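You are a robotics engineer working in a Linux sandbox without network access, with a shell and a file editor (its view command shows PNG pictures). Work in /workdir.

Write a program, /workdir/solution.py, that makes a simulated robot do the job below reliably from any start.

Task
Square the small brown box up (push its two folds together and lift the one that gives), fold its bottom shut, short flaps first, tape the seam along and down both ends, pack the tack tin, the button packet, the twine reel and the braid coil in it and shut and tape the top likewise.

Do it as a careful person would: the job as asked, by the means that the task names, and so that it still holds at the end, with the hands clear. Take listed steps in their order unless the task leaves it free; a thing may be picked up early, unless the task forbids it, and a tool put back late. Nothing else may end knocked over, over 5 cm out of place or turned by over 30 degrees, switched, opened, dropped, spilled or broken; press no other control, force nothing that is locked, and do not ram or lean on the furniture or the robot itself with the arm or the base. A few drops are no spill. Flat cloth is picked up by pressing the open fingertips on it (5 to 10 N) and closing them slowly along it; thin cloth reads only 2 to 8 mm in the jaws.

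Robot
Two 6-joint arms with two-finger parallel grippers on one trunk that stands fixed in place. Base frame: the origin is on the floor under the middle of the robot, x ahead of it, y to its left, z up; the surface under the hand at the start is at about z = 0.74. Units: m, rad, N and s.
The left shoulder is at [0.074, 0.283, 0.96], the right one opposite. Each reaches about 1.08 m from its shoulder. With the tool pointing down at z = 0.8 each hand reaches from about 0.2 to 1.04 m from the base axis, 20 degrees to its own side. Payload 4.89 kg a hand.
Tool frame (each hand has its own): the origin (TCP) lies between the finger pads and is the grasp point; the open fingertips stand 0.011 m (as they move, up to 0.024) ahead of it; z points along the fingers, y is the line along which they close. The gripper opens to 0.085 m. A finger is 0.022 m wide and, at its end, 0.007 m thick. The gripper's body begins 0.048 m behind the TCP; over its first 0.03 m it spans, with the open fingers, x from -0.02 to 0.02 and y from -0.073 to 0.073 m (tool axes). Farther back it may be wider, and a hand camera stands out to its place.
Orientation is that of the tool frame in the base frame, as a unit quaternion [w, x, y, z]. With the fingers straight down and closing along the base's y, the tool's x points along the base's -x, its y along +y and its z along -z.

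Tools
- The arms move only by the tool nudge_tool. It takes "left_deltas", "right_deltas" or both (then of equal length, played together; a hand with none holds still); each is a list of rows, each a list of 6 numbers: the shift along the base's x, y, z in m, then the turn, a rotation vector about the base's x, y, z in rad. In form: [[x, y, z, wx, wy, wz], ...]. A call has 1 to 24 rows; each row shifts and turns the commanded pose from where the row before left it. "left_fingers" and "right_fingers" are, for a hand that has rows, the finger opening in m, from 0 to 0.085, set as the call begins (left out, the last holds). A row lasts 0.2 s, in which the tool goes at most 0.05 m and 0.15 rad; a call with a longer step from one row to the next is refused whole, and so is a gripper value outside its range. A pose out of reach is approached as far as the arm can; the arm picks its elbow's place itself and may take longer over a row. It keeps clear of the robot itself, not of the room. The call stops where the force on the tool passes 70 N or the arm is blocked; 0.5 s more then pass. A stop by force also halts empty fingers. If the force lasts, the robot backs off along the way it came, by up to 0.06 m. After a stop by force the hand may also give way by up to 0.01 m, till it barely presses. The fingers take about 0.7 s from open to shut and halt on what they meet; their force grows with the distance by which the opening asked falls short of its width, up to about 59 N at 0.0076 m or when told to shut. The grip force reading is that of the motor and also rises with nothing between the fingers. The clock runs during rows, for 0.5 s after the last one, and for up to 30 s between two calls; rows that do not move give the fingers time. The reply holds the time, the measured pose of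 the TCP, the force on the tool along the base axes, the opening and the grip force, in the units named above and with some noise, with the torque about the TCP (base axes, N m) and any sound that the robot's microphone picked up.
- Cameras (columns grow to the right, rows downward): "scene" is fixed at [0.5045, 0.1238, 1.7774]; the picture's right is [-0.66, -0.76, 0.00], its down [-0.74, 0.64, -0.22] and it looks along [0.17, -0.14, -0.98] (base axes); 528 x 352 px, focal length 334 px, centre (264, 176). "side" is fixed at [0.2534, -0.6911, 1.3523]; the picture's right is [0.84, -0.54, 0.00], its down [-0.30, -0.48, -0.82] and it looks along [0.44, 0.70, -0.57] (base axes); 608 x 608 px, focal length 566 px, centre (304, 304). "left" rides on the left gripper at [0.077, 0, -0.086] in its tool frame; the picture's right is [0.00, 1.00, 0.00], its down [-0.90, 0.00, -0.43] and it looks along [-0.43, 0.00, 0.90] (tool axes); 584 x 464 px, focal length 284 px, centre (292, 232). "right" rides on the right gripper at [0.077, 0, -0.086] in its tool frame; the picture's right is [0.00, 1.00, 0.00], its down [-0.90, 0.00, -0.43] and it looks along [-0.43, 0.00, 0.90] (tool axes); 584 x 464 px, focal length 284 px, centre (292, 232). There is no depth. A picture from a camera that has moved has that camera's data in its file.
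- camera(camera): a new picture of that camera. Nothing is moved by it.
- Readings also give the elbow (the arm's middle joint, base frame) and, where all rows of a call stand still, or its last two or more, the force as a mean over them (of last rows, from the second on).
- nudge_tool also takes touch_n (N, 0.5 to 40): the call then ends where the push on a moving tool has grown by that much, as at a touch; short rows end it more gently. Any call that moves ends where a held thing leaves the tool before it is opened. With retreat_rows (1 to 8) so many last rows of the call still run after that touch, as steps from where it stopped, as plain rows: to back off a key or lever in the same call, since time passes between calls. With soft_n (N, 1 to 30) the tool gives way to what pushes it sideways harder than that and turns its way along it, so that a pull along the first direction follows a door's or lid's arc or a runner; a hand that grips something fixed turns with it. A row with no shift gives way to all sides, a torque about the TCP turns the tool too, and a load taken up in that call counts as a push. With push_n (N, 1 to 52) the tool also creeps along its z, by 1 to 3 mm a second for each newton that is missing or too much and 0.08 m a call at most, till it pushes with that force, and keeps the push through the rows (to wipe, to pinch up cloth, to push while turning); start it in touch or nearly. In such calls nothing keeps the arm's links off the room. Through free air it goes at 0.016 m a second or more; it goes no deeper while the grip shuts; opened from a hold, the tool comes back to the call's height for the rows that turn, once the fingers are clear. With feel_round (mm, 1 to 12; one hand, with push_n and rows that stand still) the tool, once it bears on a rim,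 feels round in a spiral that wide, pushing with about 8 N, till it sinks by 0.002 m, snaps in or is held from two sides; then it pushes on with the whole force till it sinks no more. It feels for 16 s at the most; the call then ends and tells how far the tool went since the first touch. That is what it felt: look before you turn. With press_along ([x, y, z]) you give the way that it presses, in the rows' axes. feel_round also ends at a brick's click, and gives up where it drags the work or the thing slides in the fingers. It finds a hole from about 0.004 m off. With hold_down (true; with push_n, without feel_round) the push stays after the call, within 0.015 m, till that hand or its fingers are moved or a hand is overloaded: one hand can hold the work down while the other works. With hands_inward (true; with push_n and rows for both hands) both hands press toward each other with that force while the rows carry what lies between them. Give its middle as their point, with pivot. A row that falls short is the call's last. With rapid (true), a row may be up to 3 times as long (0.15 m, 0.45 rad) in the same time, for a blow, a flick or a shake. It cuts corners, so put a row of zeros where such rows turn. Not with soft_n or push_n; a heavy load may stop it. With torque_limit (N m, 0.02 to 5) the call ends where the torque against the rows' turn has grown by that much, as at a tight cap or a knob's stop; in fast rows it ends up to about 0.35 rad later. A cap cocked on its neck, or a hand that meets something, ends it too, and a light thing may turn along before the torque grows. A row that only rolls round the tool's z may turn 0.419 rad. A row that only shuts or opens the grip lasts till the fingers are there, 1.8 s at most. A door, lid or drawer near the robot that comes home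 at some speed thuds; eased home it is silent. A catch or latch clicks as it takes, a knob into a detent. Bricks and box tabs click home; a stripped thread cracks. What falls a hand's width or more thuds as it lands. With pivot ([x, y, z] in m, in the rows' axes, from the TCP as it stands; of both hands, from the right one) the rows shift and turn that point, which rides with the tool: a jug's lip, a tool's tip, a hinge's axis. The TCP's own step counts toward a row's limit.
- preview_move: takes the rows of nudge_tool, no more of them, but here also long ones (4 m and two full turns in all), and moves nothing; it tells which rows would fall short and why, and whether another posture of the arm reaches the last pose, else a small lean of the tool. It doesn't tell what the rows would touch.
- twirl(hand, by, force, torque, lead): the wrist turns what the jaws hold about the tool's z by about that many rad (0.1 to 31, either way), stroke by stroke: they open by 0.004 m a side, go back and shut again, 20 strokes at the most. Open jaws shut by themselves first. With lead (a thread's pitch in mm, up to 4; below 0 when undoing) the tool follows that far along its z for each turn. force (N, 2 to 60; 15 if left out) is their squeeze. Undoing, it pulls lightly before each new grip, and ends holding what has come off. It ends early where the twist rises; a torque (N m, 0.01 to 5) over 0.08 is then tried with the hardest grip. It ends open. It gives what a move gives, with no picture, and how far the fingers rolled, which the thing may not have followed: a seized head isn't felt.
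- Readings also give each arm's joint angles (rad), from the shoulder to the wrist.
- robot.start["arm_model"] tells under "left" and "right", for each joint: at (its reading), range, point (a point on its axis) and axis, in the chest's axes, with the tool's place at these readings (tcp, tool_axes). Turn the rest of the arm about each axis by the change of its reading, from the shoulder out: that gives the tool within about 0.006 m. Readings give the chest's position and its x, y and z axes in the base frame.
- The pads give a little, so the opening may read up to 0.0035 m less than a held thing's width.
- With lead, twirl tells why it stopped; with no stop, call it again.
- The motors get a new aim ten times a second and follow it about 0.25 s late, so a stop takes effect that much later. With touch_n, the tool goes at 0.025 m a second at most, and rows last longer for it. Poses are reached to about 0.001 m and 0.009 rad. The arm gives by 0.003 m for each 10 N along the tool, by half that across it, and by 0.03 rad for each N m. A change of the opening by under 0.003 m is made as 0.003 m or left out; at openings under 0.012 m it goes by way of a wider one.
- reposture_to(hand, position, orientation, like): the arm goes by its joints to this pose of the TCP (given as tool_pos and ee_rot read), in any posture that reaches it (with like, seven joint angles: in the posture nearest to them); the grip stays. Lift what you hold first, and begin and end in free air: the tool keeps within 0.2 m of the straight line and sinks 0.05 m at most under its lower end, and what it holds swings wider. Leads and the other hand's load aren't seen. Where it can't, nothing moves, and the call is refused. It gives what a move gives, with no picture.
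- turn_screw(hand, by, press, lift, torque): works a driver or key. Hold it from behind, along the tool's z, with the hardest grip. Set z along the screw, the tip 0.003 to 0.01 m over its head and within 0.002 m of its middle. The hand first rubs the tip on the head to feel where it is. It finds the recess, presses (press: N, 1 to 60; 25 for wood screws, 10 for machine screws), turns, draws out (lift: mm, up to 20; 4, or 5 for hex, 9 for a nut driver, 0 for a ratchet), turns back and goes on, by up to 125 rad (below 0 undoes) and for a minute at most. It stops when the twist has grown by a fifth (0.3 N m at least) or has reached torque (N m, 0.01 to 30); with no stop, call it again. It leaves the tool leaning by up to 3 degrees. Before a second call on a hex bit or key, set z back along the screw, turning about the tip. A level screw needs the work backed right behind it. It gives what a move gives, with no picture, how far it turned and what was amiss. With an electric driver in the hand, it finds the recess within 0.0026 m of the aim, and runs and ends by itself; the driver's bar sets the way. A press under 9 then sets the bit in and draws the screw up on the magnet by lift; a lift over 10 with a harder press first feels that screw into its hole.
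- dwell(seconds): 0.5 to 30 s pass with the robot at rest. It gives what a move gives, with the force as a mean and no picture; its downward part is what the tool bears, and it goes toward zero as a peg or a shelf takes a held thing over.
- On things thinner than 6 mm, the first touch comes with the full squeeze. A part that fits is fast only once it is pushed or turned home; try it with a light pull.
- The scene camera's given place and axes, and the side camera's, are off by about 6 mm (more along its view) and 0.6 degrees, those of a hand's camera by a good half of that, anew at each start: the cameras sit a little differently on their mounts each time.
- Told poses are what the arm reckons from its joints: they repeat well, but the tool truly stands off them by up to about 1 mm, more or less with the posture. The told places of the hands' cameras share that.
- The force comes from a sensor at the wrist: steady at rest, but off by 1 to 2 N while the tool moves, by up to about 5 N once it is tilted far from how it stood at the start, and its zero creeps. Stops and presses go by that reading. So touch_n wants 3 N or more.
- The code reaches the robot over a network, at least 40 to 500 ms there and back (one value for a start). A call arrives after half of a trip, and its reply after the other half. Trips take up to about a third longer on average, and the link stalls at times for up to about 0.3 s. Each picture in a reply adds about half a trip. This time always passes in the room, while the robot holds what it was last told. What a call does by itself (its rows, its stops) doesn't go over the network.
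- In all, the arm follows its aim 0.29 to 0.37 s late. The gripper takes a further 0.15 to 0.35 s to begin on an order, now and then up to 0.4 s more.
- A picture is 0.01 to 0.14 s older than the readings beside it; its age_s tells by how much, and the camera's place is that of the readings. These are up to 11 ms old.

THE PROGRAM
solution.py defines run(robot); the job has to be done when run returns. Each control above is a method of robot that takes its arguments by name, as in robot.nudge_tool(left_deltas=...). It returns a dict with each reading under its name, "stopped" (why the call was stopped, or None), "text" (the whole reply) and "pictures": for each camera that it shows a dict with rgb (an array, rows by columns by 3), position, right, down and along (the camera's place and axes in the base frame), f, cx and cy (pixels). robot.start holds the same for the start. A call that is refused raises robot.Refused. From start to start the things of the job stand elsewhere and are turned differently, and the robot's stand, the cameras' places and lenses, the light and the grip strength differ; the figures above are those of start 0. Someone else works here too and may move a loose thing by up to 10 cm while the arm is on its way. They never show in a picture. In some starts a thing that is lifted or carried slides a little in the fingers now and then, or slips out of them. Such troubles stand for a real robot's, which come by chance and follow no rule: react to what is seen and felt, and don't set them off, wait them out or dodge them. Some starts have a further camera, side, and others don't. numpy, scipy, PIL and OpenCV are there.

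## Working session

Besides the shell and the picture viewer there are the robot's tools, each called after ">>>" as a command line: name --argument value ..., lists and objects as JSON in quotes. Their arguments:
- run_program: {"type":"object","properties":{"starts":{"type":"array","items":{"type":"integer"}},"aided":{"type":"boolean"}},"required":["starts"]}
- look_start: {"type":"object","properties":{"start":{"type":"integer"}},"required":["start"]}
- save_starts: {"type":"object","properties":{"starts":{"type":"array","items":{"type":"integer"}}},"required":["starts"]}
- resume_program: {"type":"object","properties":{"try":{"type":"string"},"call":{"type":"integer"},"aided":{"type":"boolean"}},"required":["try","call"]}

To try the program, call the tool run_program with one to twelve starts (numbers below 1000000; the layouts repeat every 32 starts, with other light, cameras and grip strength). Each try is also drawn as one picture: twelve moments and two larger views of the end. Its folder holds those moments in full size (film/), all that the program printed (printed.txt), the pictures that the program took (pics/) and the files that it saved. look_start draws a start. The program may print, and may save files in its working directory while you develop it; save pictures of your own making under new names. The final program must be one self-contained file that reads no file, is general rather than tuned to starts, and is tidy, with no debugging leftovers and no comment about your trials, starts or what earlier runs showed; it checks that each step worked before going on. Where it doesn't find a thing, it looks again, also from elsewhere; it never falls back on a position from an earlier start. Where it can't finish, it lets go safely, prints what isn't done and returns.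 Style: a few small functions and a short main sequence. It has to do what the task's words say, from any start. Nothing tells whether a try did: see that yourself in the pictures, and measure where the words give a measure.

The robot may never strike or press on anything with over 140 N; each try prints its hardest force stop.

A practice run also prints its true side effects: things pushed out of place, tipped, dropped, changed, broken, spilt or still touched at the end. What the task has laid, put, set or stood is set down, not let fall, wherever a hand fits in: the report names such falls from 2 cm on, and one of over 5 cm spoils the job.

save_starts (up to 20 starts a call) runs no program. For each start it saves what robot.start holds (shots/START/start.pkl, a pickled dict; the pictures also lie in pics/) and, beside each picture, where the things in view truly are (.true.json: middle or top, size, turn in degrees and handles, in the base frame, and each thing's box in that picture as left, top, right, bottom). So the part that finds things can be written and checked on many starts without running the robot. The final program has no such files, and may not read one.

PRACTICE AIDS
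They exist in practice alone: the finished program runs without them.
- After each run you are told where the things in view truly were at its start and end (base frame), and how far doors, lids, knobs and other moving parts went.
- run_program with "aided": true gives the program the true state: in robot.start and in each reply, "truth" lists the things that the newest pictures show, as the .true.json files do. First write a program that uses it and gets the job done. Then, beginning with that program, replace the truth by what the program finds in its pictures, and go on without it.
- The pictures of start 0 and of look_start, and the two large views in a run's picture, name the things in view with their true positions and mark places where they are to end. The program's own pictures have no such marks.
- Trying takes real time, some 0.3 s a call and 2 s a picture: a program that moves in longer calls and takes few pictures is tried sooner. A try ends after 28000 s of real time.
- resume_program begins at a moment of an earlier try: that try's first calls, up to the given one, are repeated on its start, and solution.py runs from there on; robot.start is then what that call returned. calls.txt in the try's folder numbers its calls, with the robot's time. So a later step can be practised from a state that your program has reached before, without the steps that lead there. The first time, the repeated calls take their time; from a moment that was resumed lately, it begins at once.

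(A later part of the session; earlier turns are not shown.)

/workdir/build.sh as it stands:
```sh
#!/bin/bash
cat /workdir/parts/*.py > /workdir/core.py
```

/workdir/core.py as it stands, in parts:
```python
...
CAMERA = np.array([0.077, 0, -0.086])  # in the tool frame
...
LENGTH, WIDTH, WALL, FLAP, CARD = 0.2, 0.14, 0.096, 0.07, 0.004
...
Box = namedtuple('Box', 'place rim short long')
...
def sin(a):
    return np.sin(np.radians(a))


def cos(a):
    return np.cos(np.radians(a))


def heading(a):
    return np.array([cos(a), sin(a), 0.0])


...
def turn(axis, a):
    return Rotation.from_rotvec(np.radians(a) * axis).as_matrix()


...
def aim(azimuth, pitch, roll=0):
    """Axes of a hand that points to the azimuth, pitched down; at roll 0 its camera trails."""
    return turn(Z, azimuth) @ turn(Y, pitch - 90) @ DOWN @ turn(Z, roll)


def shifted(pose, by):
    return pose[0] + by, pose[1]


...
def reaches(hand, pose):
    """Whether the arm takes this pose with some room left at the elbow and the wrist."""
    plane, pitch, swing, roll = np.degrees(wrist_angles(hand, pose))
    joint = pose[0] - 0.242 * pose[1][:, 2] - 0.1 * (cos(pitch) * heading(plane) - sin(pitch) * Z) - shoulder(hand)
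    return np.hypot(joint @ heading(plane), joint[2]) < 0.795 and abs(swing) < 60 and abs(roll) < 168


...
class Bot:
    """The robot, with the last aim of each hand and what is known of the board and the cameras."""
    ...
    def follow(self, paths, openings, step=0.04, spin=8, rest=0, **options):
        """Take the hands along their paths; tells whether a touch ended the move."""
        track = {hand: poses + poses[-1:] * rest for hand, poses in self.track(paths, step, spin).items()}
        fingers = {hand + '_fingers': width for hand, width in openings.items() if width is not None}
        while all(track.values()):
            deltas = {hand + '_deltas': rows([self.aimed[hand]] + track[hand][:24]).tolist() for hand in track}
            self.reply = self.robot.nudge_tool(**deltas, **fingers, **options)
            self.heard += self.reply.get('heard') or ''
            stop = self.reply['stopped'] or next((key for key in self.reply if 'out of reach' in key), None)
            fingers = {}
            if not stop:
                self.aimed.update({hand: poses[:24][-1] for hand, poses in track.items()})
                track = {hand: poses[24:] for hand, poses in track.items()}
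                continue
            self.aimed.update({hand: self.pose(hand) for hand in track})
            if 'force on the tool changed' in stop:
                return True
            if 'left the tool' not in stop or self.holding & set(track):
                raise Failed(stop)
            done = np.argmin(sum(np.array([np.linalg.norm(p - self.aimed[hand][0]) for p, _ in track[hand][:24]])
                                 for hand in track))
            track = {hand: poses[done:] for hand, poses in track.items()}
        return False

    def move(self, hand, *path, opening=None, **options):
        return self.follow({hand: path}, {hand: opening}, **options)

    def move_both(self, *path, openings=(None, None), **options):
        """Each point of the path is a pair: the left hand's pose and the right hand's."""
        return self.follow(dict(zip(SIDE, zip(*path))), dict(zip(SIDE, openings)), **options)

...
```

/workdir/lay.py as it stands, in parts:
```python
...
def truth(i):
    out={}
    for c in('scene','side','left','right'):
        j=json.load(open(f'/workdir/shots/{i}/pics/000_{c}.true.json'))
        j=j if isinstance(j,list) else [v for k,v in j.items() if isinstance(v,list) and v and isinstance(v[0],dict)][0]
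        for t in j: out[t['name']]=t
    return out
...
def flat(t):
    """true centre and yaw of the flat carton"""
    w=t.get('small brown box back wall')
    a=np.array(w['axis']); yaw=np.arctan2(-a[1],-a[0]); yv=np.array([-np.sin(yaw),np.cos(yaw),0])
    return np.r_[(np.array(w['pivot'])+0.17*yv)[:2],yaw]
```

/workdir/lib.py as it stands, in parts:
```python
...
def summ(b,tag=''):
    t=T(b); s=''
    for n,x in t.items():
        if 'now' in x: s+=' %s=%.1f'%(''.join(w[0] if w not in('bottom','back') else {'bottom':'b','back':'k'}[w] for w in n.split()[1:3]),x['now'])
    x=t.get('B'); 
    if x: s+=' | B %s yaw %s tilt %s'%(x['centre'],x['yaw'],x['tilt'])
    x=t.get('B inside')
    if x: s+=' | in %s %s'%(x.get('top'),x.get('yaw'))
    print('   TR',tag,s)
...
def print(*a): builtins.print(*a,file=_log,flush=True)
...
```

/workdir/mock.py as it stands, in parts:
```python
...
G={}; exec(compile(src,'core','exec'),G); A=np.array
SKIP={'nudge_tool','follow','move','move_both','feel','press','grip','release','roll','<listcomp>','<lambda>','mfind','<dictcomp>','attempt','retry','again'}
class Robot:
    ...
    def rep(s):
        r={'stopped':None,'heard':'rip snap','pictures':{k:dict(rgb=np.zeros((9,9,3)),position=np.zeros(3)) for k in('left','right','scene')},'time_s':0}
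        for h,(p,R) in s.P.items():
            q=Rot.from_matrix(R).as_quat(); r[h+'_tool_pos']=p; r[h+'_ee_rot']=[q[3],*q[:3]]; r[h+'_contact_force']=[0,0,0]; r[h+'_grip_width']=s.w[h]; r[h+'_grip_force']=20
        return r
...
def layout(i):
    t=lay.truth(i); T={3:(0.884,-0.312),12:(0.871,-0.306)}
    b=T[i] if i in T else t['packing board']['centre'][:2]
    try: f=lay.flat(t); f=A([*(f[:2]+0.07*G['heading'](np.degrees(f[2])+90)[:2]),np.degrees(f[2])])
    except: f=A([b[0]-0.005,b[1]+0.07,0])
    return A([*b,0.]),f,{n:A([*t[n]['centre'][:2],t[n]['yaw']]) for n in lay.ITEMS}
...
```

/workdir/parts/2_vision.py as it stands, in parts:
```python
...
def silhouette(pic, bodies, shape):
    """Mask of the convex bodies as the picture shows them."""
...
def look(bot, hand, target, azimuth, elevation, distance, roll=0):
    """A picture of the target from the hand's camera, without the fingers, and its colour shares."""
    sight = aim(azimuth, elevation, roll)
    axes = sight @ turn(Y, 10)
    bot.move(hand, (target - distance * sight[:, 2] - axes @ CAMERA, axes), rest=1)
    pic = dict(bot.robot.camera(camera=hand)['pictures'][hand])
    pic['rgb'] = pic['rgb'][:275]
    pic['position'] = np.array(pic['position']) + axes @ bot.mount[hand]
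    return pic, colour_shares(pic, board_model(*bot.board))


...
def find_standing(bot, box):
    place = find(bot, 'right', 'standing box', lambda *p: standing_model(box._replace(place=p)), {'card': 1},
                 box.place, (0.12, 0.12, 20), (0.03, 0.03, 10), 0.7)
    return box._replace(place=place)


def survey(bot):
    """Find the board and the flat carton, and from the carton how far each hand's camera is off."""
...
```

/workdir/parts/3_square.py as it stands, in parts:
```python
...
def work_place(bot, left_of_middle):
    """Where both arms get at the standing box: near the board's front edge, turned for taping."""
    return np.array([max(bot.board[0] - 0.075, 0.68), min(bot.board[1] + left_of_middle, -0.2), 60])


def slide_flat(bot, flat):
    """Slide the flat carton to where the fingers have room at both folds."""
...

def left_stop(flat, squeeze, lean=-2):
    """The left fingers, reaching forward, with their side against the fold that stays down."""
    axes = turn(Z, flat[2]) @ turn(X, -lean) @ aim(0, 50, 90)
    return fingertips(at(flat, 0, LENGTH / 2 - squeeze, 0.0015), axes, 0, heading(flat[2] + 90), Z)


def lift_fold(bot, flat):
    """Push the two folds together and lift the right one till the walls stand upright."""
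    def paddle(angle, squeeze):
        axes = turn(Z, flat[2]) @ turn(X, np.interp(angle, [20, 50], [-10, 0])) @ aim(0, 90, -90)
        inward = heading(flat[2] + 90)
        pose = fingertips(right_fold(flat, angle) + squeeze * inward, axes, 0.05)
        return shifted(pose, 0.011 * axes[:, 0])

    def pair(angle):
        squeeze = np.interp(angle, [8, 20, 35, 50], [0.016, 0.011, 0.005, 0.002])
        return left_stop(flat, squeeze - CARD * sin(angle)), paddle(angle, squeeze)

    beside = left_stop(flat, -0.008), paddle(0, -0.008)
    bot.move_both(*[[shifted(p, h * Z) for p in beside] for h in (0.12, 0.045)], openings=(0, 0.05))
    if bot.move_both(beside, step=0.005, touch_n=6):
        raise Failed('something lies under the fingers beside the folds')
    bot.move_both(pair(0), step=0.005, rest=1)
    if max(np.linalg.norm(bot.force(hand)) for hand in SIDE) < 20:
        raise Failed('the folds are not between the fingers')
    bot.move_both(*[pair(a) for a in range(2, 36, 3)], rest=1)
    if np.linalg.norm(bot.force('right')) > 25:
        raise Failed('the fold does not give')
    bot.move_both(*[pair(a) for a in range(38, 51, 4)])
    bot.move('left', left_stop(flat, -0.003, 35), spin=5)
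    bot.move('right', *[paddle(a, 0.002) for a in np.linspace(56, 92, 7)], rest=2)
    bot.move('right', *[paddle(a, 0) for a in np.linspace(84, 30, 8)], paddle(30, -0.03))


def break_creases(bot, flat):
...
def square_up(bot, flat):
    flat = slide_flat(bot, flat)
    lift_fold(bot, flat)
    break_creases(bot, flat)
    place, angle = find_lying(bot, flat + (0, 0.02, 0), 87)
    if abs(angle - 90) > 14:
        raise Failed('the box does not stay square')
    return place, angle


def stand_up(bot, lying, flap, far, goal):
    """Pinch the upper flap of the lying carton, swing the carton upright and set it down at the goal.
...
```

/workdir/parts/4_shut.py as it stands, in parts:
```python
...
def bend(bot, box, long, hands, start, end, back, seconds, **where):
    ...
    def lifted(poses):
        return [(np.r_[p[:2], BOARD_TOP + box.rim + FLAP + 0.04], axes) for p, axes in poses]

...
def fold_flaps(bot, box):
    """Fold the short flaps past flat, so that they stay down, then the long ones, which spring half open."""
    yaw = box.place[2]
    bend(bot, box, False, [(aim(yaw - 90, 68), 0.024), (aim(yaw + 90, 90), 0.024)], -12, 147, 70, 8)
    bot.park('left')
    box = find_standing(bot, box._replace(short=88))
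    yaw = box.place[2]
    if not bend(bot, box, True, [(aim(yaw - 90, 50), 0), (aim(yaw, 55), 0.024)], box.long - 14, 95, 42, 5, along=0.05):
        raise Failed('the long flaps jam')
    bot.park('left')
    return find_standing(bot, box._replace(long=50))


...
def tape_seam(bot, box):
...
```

```bash
cd /workdir; python3 - <<'E'
from mock import *
o=[]
for i in range(32):
    b,f,it=layout(i)
    for n,p in it.items():
        l,r=np.hypot(p[0]-.06,p[1]-.42),np.hypot(p[0]-.06,p[1]+.42)
        if r>0.87 and l>0.97 or (n[0]=='b' and n[1]=='u' and r>0.87 and l>0.8): o.append('%d %s L%.3f R%.3f'%(i,n.split()[1],l,r))
print('; '.join(o))
E
python3 - <<'E'
import re
p='/workdir/parts/'
def sub(f,a,b,c=1):
    s=open(p+f).read(); assert a in s,(f,a); open(p+f,'w').write(s.replace(a,b) if c==0 else s.replace(a,b,c))
sub('2_vision.py','''    sight = aim(azimuth, elevation, roll)
    axes = sight @ turn(Y, 10)
    bot.move(hand, (target - distance * sight[:, 2] - axes @ CAMERA, axes), rest=1)
''','''    for pitch in range(elevation, 30, -4):
        sight = aim(azimuth, pitch, roll)
        axes = sight @ turn(Y, 10)
        pose = target - distance * sight[:, 2] - axes @ CAMERA, axes
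        if reaches(hand, pose):
            break
    bot.move(hand, pose, rest=1)
''')
sub('3_square.py','''def left_stop(flat, squeeze, lean=-2):
    """The left fingers, reaching forward, with their side against the fold that stays down."""
    axes = turn(Z, flat[2]) @ turn(X, -lean) @ aim(0, 50, 90)
''','''def left_stop(flat, squeeze, swing=0):
    """The left fingers, reaching forward, with their side against the fold that stays down."""
    axes = turn(Z, flat[2] + swing) @ turn(X, 2) @ aim(0, 50, 90)
''')
sub('3_square.py','''    bot.move_both(*[pair(a) for a in range(38, 51, 4)])
    bot.move('left', left_stop(flat, -0.003, 35), spin=5)
''','''    aside = -0.035 * heading(flat[2] + 90)
    bot.move_both(*[[shifted(p, aside * k) for p in pair(35 + 15 * k)] for k in np.linspace(0.2, 1, 5)])
    flat = flat + aside
    bot.move('left', *[left_stop(flat, -0.003, swing) for swing in (-20, -40, -62)], spin=5)
''')
sub('3_square.py','''np.linspace(84, 30, 8)], paddle(30, -0.03))
''','''np.linspace(84, 30, 8)], paddle(30, -0.03))
    return flat
''')
sub('3_square.py','''    flat = slide_flat(bot, flat)
    lift_fold(bot, flat)
''','''    flat = lift_fold(bot, slide_flat(bot, flat))
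''')
sub('4_shut.py','box.rim + FLAP + 0.04]','box.rim + FLAP + 0.033]')
sub('4_shut.py','(aim(yaw + 90, 90), 0.024)','(aim(yaw + 90, 96), 0.024)')
E
cat > dev.py <<'E'
"""development wrapper: logs every call with the truth, saves overlays of fits and checkpoints"""
import sys,os,pickle,traceback,numpy as np,cv2
import core; from core import *
np.set_printoptions(precision=3,suppress=True,linewidth=250)
LOG=open('log.txt','w')
def log(*a): print(*a,file=LOG,flush=True)
SKIP={'call','follow','move','move_both','feel','press','grip','release','roll','<listcomp>','<lambda>','wait','dfit','dfind','look','park'}
def where():
    f=sys._getframe(1)
    while f.f_code.co_name in SKIP: f=f.f_back
    return '%s:%d'%(f.f_code.co_name,f.f_lineno)
class Spy:
    def __init__(s,robot): s.r=robot; s.start=robot.start; s.Refused=robot.Refused; s.n=0; s.truth={}; s.said={}
    def __getattr__(s,name):
        def call(**a):
            r=getattr(s.r,name)(**a); s.n+=1; t='%d t%.0f %s'%(s.n,r.get('time_s',0),where())
            if name=='camera': t+=' cam '+a['camera']
            for h in('left','right'):
                if h+'_deltas' in a:
                    t+=' |%s %s F%s'%(h[0],np.round(r[h+'_tool_pos'],3),np.round(r[h+'_contact_force']).astype(int))
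                    if h+'_fingers' in a: t+=' w%.1f g%.0f'%(r[h+'_grip_width']*1000,r[h+'_grip_force'])
            if r.get('heard'): t+=' HEARD '+r['heard']
            if r.get('stopped'): t+=' TOUCH' if 'force on the tool changed' in r['stopped'] else ' STOP '+r['stopped'][:110]
            t+=''.join(' SHORT '+k+str(v)[:90] for k,v in r.items() if 'reach' in k)
            for x in r.get('truth',[]):
                n=x['name'].replace('small brown box','B'); s.truth[n]=x
                if n in('B inside','packing board'): continue
                if 'now' in x:
                    if 'wall' in n and 'left' not in n: continue
                    k=''.join({'bottom':'b','back':'k'}.get(w,w[0]) for w in n.split()[1:3]); v=np.array([x['now']]); txt='%s=%.0f'%(k,x['now']); tol=2.5
                else:
                    k=n.split()[-1]; v=np.r_[np.array(x['centre'])*1000,x['yaw']*1.5,x['tilt']*1.5]; txt='%s%s/%.0f/%.0f'%(k,np.array(x['centre']),x['yaw'],x['tilt']); tol=3.5
                if k not in s.said or np.abs(v-s.said[k]).max()>tol:
                    if k in s.said or 'now' not in x: t+=' '+txt
                    s.said[k]=v
            log(' '.join(t.split()).replace('[ ','[').replace(' ]',']').replace('0.','.'))
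            return r
        return call
_fit=core.fit; N=[0]
def dfit(pic,like,model,guess,spread,step):
    p,q=_fit(pic,like,model,guess,spread,step); N[0]+=1
    m=core.silhouette(pic,model(*p),like.shape).astype(np.uint8); im=np.ascontiguousarray(pic['rgb'][:,:,::-1])
    cv2.drawContours(im,cv2.findContours(m,cv2.RETR_LIST,cv2.CHAIN_APPROX_NONE)[0],-1,(255,0,255),1)
    cv2.imwrite('fit%02d.jpg'%N[0],im); log('   FIT%d %s q=%.2f'%(N[0],np.round(p,4).tolist(),q)); return p,q
core.fit=dfit
def save(bot,name,**v):
    pickle.dump((bot.board,bot.mount,bot.holding,v),open('ck_%s.pkl'%name,'wb')); log('== checkpoint',name,'after call',bot.robot.n,'mount',bot.mount)
def load(bot,path):
    bot.board,bot.mount,bot.holding,v=pickle.load(open(path,'rb')); return v
def guarded(f):
    def run(robot):
        try: f(Bot(Spy(robot)))
        except Exception as e: log('EXC',traceback.format_exc()[-700:]); print('EXC',repr(e))
    return run
E
cat > solution.py <<'E'
import sys; sys.path.insert(0,'/workdir')
from dev import *
@guarded
def run(bot):
    flat = survey(bot); save(bot,'survey',flat=flat)
    lying, angle = square_up(bot, flat); save(bot,'square',lying=lying,angle=angle)
    stand_up(bot, lying, (-WIDTH * cos(angle), WIDTH * sin(angle) + CARD / 2), WALL / 2 + FLAP, work_place(bot, 0.05))
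    box = find_standing(bot, Box(work_place(bot, 0.05), WALL + FLAP + 0.001, 0, 0)); save(bot,'stand',box=box)
    box = fold_flaps(bot, box); save(bot,'fold',box=box)
    box = tape_seam(bot, box); save(bot,'tape',box=box)
E
./build.sh; python3 mock.py 5 16 7 2>&1 | grep -v 'box '
```

```text
1 reel L0.982 R0.936; 3 reel L1.076 R1.030; 3 coil L1.010 R1.046; 4 packet L0.846 R0.900; 4 reel L1.048 R1.028; 4 coil L1.032 R1.105; 6 packet L0.847 R0.913; 6 reel L1.023 R0.963; 7 reel L1.022 R1.104; 9 reel L0.995 R0.977; 10 reel L0.987 R1.015; 12 reel L1.046 R0.976; 14 packet L0.808 R0.912; 14 reel L1.061 R1.062; 15 packet L0.817 R0.888; 15 reel L1.005 R0.992; 16 reel L1.057 R1.034; 17 packet L0.813 R0.906; 20 reel L0.971 R1.004; 24 packet L0.845 R0.916; 25 packet L0.852 R0.919; 25 reel L0.988 R0.941; 25 coil L0.987 R1.050; 28 reel L1.077 R1.046; 28 coil L1.018 R1.104; 30 reel L0.994 R1.003
calls 264 time 881.0000000000006
lift_fold:431<square_up                llow   n=3 0.005@16:kn 0.005@7:kn 0.005@5:kn
lift_fold:433<square_up                llow   n=3 0.005@16:kn 0.005@7:kn 0.005@5:kn
lift_fold:436<square_up                llow   n=3 0.005@16:kn 0.005@7:kn 0.005@5:kn
lift_fold:440<square_up                llow   n=3 0.005@16:kn 0.005@7:kn 0.005@5:kn
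lift_fold:442<square_up                llow   n=3 0.005@16:kn 0.005@7:kn 0.005@5:kn
bend:574<fold_flaps                    gap    n=3 0.013@16:kn/kn 0.013@7:kn/kn 0.013@5:kn/kn
bend:576<fold_flaps                    gap    n=3 0.012@16:w3/w2 0.010@7:kn/kn 0.010@5:kn/kn
bend:577<fold_flaps                    lL     n=1 0.006@16
bend:577<fold_flaps                    gap    n=1 0.004@16:w3/w2
bend:571<flare                         lL     n=1 0.002@16
bend:572<flare                         lL     n=1 0.002@16
```

```bash
cd /workdir && ls && cat parts/1_base.py parts/2_vision.py
```

```text
__pycache__
build.sh
core.py
dev.py
geo.py
kin.py
lay.py
lg.sh
lib.py
mock.py
mont.py
parts
pics
runs
shots
solution.py
start0
v
"""Square a flat carton, shut and tape its bottom, pack four things, shut and tape its top.

Angles are in degrees.  A place on the table is (x, y, yaw); a hand's pose is (position, axes).
"""
import itertools
from collections import namedtuple

import cv2
import numpy as np
from scipy.spatial.transform import Rotation

X, Y, Z = np.eye(3)
DOWN = np.diag([-1.0, 1.0, -1.0])
SIDE = {'left': 1, 'right': -1}
CAMERA = np.array([0.077, 0, -0.086])  # in the tool frame
BOARD_TOP = 0.746

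# The carton, hinge to hinge, and the thickness of its card.
LENGTH, WIDTH, WALL, FLAP, CARD = 0.2, 0.14, 0.096, 0.07, 0.004

# The standing carton: its place (x across it, y along it), the height of its walls' upper edge
# and the angles of its short and long upper flaps (0 upright, 90 shut).
Box = namedtuple('Box', 'place rim short long')


class Failed(Exception):
    """A step could not be done."""


# ---------------------------------------------------------------- geometry

def sin(a):
    return np.sin(np.radians(a))


def cos(a):
    return np.cos(np.radians(a))


def heading(a):
    return np.array([cos(a), sin(a), 0.0])


def bearing(v):
    return np.degrees(np.arctan2(v[1], v[0]))


def apart(a, b):
    return np.hypot(a[0] - b[0], a[1] - b[1])


def turn(axis, a):
    return Rotation.from_rotvec(np.radians(a) * axis).as_matrix()


def at(place, x=0.0, y=0.0, z=0.0):
    """A point given in the axes of a place on the board."""
    return np.array([place[0], place[1], BOARD_TOP]) + turn(Z, place[2]) @ (x, y, z)


def aim(azimuth, pitch, roll=0):
    """Axes of a hand that points to the azimuth, pitched down; at roll 0 its camera trails."""
    return turn(Z, azimuth) @ turn(Y, pitch - 90) @ DOWN @ turn(Z, roll)


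def shifted(pose, by):
    return pose[0] + by, pose[1]


def fingertips(point, axes, opening, *normals):
    """Pose in which the fingertips just touch the planes through the point with these normals."""
    ahead = np.interp(opening, [0.024, 0.05, 0.068, 0.085], [0.0235, 0.021, 0.017, 0.011])
    half = (0.011, opening / 2 + 0.007)
    return point - ahead * axes[:, 2] + sum(n * (np.abs(n @ axes[:, :2]) @ half) for n in normals), axes


def shoulder(hand):
    return np.array([0.06, 0.42 * SIDE[hand], 0.96])


def wrist_angles(hand, pose):
    """Azimuth of the arm's plane, then the pitch, swing and roll of the tool against that plane (rad)."""
    wrist = pose[0] - 0.242 * pose[1][:, 2] - shoulder(hand)
    plane = np.arctan2(wrist[1], wrist[0]) + SIDE[hand] * np.arcsin(0.134 / np.hypot(*wrist[:2]))
    return np.r_[plane, Rotation.from_matrix(turn(Z, -np.degrees(plane)) @ pose[1] @ DOWN).as_euler('YXZ')]


def reaches(hand, pose):
    """Whether the arm takes this pose with some room left at the elbow and the wrist."""
    plane, pitch, swing, roll = np.degrees(wrist_angles(hand, pose))
    joint = pose[0] - 0.242 * pose[1][:, 2] - 0.1 * (cos(pitch) * heading(plane) - sin(pitch) * Z) - shoulder(hand)
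    return np.hypot(joint @ heading(plane), joint[2]) < 0.795 and abs(swing) < 60 and abs(roll) < 168


def between(hand, start, end, count):
    """Poses from start to end, turning as the wrist does, so that no joint runs into its limit."""
    angles = np.linspace(wrist_angles(hand, start), wrist_angles(hand, end), count + 1)[1:]
    axes = (Rotation.from_euler('z', angles[:, :1]) * Rotation.from_euler('YXZ', angles[:, 1:])).as_matrix() @ DOWN
    return list(zip(np.linspace(start[0], end[0], count + 1)[1:], axes))


def rows(poses):
    """The steps from each pose to the next, as nudge_tool takes them."""
    return np.array([np.r_[b[0] - a[0], Rotation.from_matrix(b[1] @ a[1].T).as_rotvec()]
                     for a, b in zip(poses, poses[1:])])


# ---------------------------------------------------------------- moving

class Bot:
    """The robot, with the last aim of each hand and what is known of the board and the cameras."""

    def __init__(self, robot):
        self.robot, self.reply = robot, robot.start
        self.aimed = {hand: self.pose(hand) for hand in SIDE}
        self.holding = set()
        self.heard = ''
        self.board = np.array([0.8, -0.2, 0.0])
        self.mount = {hand: np.zeros(3) for hand in SIDE}

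    def pose(self, hand):
        w, x, y, z = self.reply[hand + '_ee_rot']
        return np.array(self.reply[hand + '_tool_pos']), Rotation.from_quat([x, y, z, w]).as_matrix()

    def force(self, hand):
        return np.array(self.reply[hand + '_contact_force'])

    def track(self, paths, step, spin):
        """The paths, leg by leg in step with each other, cut into poses one row apart."""
        track = {hand: [self.aimed[hand]] for hand in paths}
        for ends in zip(*paths.values()):
            count, excess = 0, 2
            while excess > 1:
                count = max(count + 1, int(count * excess))
                legs = {hand: between(hand, track[hand][-1], end, count) for hand, end in zip(paths, ends)}
                steps = np.vstack([rows(track[hand][-1:] + legs[hand]) for hand in paths]).reshape(-1, 2, 3)
                excess = (np.linalg.norm(steps, axis=2) / (step, np.radians(spin))).max()
            for hand in paths:
                track[hand] += legs[hand]
        return {hand: poses[1:] for hand, poses in track.items()}

    def follow(self, paths, openings, step=0.04, spin=8, rest=0, **options):
        """Take the hands along their paths; tells whether a touch ended the move."""
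        track = {hand: poses + poses[-1:] * rest for hand, poses in self.track(paths, step, spin).items()}
        fingers = {hand + '_fingers': width for hand, width in openings.items() if width is not None}
        while all(track.values()):
            deltas = {hand + '_deltas': rows([self.aimed[hand]] + track[hand][:24]).tolist() for hand in track}
            self.reply = self.robot.nudge_tool(**deltas, **fingers, **options)
            self.heard += self.reply.get('heard') or ''
            stop = self.reply['stopped'] or next((key for key in self.reply if 'out of reach' in key), None)
            fingers = {}
            if not stop:
                self.aimed.update({hand: poses[:24][-1] for hand, poses in track.items()})
                track = {hand: poses[24:] for hand, poses in track.items()}
                continue
            self.aimed.update({hand: self.pose(hand) for hand in track})
            if 'force on the tool changed' in stop:
                return True
            if 'left the tool' not in stop or self.holding & set(track):
                raise Failed(stop)
            done = np.argmin(sum(np.array([np.linalg.norm(p - self.aimed[hand][0]) for p, _ in track[hand][:24]])
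                                 for hand in track))
            track = {hand: poses[done:] for hand, poses in track.items()}
        return False

    def move(self, hand, *path, opening=None, **options):
        return self.follow({hand: path}, {hand: opening}, **options)

    def move_both(self, *path, openings=(None, None), **options):
        """Each point of the path is a pair: the left hand's pose and the right hand's."""
        return self.follow(dict(zip(SIDE, zip(*path))), dict(zip(SIDE, openings)), **options)

    def feel(self, hand, pose, force=4):
        """Go slowly toward the pose; tells whether the hand met something."""
        return self.move(hand, pose, step=0.005, touch_n=force)

    def press(self, hand, force):
        """Bear down from where the hand is and stay so."""
        self.move(hand, self.aimed[hand], rest=8, push_n=force, press_along=[0, 0, -1], hold_down=True)
        self.aimed[hand] = self.pose(hand)

    def grip(self, hand, opening):
        self.move(hand, self.aimed[hand], opening=opening, rest=5)
        self.holding.add(hand)

    def release(self, hand, opening):
        self.holding.discard(hand)
        self.move(hand, self.aimed[hand], opening=opening, rest=4)

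    def wait(self, seconds):
        self.reply = self.robot.dwell(seconds=seconds)

    def raised(self, hand, height):
        """The hand's aim, lifted to at least this height over the board."""
        return shifted(self.aimed[hand], Z * max(0, BOARD_TOP + height - self.aimed[hand][0][2]))

    def park(self, hand):
        self.move(hand, (shoulder(hand) + (0.46, 0.02 * SIDE[hand], 0.15), DOWN))


# ---------------------------------------------------------------- seeing

# Colours relative to the green board: log red/green, log blue/green, log brightness.
TONES = {
    'board': [(0, 0, 0), (0.02, 0.02, -0.7), (0.08, 0.05, 0.5)],
    'table': [(0.15, 0.26, 0.05), (0.13, 0.24, -0.6)],
    'floor': [(0.35, -0.02, -1.1)],
    'yellow': [(0.2, -0.25, 0.8)],
    'card': [(0.38, -0.2, 0.4), (0.38, -0.2, -0.2), (0.38, -0.2, -0.8), (0.5, -0.35, -0.4)],
    'red': [(1.1, 0.1, -0.6), (0.7, 0.15, 0)],
    'orange': [(0.58, -0.7, -0.2)],
    'blue': [(-0.3, 0.55, -0.4), (-0.05, 0.45, 0.1), (-0.15, 0.4, -1)],
    'white': [(0.17, 0.13, 0.9), (0.17, 0.13, 0.2)],
    'black': [(0.15, 0.13, -0.7), (0.14, 0.11, -1.4)],
}


def silhouette(pic, bodies, shape):
    """Mask of the convex bodies as the picture shows them."""
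    mask = np.zeros(shape, np.float32)
    axes = np.column_stack([pic['right'], pic['down'], pic['along']])
    for body in bodies:
        q = (body - pic['position']) @ axes
        pixels = pic['f'] * q[:, :2] / np.maximum(q[:, 2:], 0.05) + (pic['cx'] - 0.5, pic['cy'] - 0.5)
        cv2.fillConvexPoly(mask, cv2.convexHull(np.int32(pixels * 16)), 1, cv2.LINE_8, 4)
    return mask


def colour_shares(pic, board):
    """For each named colour, how much each pixel looks like it."""
    rgb = cv2.GaussianBlur(pic['rgb'].astype(np.float32), (0, 0), 0.8)
    tone = np.log(rgb + 4) @ np.float32([[1, 0, 0], [-1, -1, 1], [0, 1, 0]])
    on_board = tone[silhouette(pic, board, tone.shape[:2]) > 0]
    if len(on_board) < 500:
        on_board = tone.reshape(-1, 3)
    warmth = on_board[:, 0] + on_board[:, 1]
    tone -= np.median(on_board[warmth < np.percentile(warmth, 15) + 0.1], axis=0)
    near = {name: sum((np.square((tone - np.float32(t)) * np.float32([1, 1, 0.2])).sum(2) + 0.002) ** -3 for t in tones)
            for name, tones in TONES.items()}
    total = sum(near.values())
    return {name: share / total for name, share in near.items()}


def fit(pic, like, model, guess, spread, step):
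    """Parameters, within spread of the guess, at which the model's silhouette best covers the like pixels.

    Also gives the contrast, from 0 to 1, between the silhouette and its surroundings.
    """
    weight = (like - 0.5 * cv2.GaussianBlur(like, (0, 0), 12) - 0.25).astype(np.float32).ravel()

    def score(p):
        return silhouette(pic, model(*p), like.shape).ravel() @ weight

    guess, step = np.array(guess, float), np.array(step, float)
    grid = [np.arange(-round(s / d), round(s / d) + 1) * d for s, d in zip(spread, step)]
    best = max((guess + offset for offset in itertools.product(*grid)), key=score)
    moves = np.array([m for m in itertools.product((0, -1, 1), repeat=len(step)) if np.count_nonzero(m) < 3]) * step
    for scale in 0.5 ** np.arange(1, 7):
        for _ in range(6):
            last, best = best, max(best + scale * moves, key=score)
            if (best == last).all():
                break
    inside = silhouette(pic, model(*best), like.shape)
    if inside.sum() < 100:
        return best, 0.0
    around = cv2.dilate(inside, np.ones((13, 13))) - inside
    return best, like[inside > 0].mean() - like[around > 0].mean()


def look(bot, hand, target, azimuth, elevation, distance, roll=0):
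    """A picture of the target from the hand's camera, without the fingers, and its colour shares."""
    for pitch in range(elevation, 30, -4):
        sight = aim(azimuth, pitch, roll)
        axes = sight @ turn(Y, 10)
        pose = target - distance * sight[:, 2] - axes @ CAMERA, axes
        if reaches(hand, pose):
            break
    bot.move(hand, pose, rest=1)
    pic = dict(bot.robot.camera(camera=hand)['pictures'][hand])
    pic['rgb'] = pic['rgb'][:275]
    pic['position'] = np.array(pic['position']) + axes @ bot.mount[hand]
    return pic, colour_shares(pic, board_model(*bot.board))


def find(bot, hand, name, model, colours, guess, spread, step, least, distance=0.45):
    """Parameters of a thing near the guess; looks from other sides while it doesn't show clearly."""
    for swing, elevation in ((0, 55), (-25, 62), (25, 50)):
        for _ in range(2):
            middle = np.vstack(model(*guess)).mean(0)
            pic, shares = look(bot, hand, middle, bearing(middle - shoulder(hand)) + swing, elevation, distance)
            like = sum(shares[colour] * part for colour, part in colours.items())
            found, contrast = fit(pic, like, model, guess, spread, step)
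            if contrast < least:
                break
            if apart(found, guess) < 0.04:
                return found
            guess = found
    raise Failed(f'the {name} is not to be seen')


def block(xs, ys, zs):
    return np.array(list(itertools.product(xs, ys, zs)))


def drum(x, y, radius, zs):
    return np.array([[x + radius * cos(a), y + radius * sin(a), z] for a in range(0, 360, 20) for z in zs])


def placed(bodies, x, y, yaw):
    axes = np.array([heading(yaw), heading(yaw + 90), Z])
    return [body @ axes + (x, y, BOARD_TOP) for body in bodies]


def board_model(*place):
    return placed([block((-0.18, 0.18), (-0.44, 0.44), (0,))], *place)


def lying_model(x, y, yaw, angle=1.2, under=LENGTH, side=WIDTH, far=WALL / 2 + FLAP):
    """The carton lying on a wall, open toward the robot; its side walls stand at the angle."""
    wall = block((-WALL / 2 - FLAP, far), (-under / 2, under / 2), (0, CARD))
    return placed([np.vstack([wall, wall + (0, -side * cos(angle), side * sin(angle) + CARD)])], x, y, yaw)


def standing_model(box):
    across, along = WIDTH / 2, LENGTH / 2
    bodies = [block((-across - 0.002, across + 0.002), (-along - 0.002, along + 0.002), (0, box.rim))]
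    for s in (-1, 1):
        bodies.append(np.array([[x, s * (along - r * sin(box.short)), box.rim - CARD + r * cos(box.short)]
                                for x in (CARD - across, across - CARD) for r in (0, FLAP)]))
        bodies.append(np.array([[s * (across - r * sin(box.long)), y, box.rim + r * cos(box.long)]
                                for y in (-along, along) for r in (0, FLAP)]))
    return placed(bodies, *box.place)


def find_lying(bot, place, angle=1.2, hand='right', **size):
    """Place of the lying carton, and the angle of its side walls."""
    found = find(bot, hand, 'lying box', lambda *p: lying_model(*p, **size), {'card': 1}, (*place, angle),
                 (0.12, 0.12, 20, 0), (0.03, 0.03, 10, 8 * (angle > 10)), 0.7)
    return found[:3], found[3]


def find_standing(bot, box):
    place = find(bot, 'right', 'standing box', lambda *p: standing_model(box._replace(place=p)), {'card': 1},
                 box.place, (0.12, 0.12, 20), (0.03, 0.03, 10), 0.7)
    return box._replace(place=place)


def survey(bot):
    """Find the board and the flat carton, and from the carton how far each hand's camera is off."""
    def fit_board(pic, shares, spread):
        return fit(pic, shares['board'] + shares['card'] / 2, board_model, bot.board, spread, (0.04, 0.04, 4))[0]

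    def fit_flat(hand, roll):
        middle = at(flat, y=-WIDTH / 2)
        pic, shares = look(bot, hand, middle, bearing(middle - shoulder(hand)), 60, 0.47, roll)
        found, contrast = fit(pic, shares['card'], lying_model, flat, (0.03, 0.03, 0), (0.015, 0.015, 4))
        if contrast < 0.7:
            raise Failed('the flat box is not to be seen')
        return found

    def correct(hand, seen):
        error = bot.aimed[hand][1].T @ (at(flat, y=-WIDTH / 2) - at(seen, y=-WIDTH / 2))
        ray = turn(Y, -10) @ Z
        bot.mount[hand] += error - ray * (error @ ray)

    scene = bot.robot.camera(camera='scene')['pictures']['scene']
    bot.board = fit_board(scene, colour_shares(scene, board_model(*bot.board)), (0.2, 0.3, 0))
    bot.park('left')
    flat, _ = find_lying(bot, (bot.board[0], bot.board[1] + WIDTH / 2, bot.board[2]))
    views = [fit_flat('right', roll) for roll in (90, -90)]
    flat = np.mean(views, axis=0)
    correct('right', views[1])
    bot.board = fit_board(*look(bot, 'right', at(bot.board), 0, 65, 0.52), (0.04, 0.04, 0))
    bot.park('right')
    correct('left', fit_flat('left', 0))
    bot.park('left')
    return flat
```

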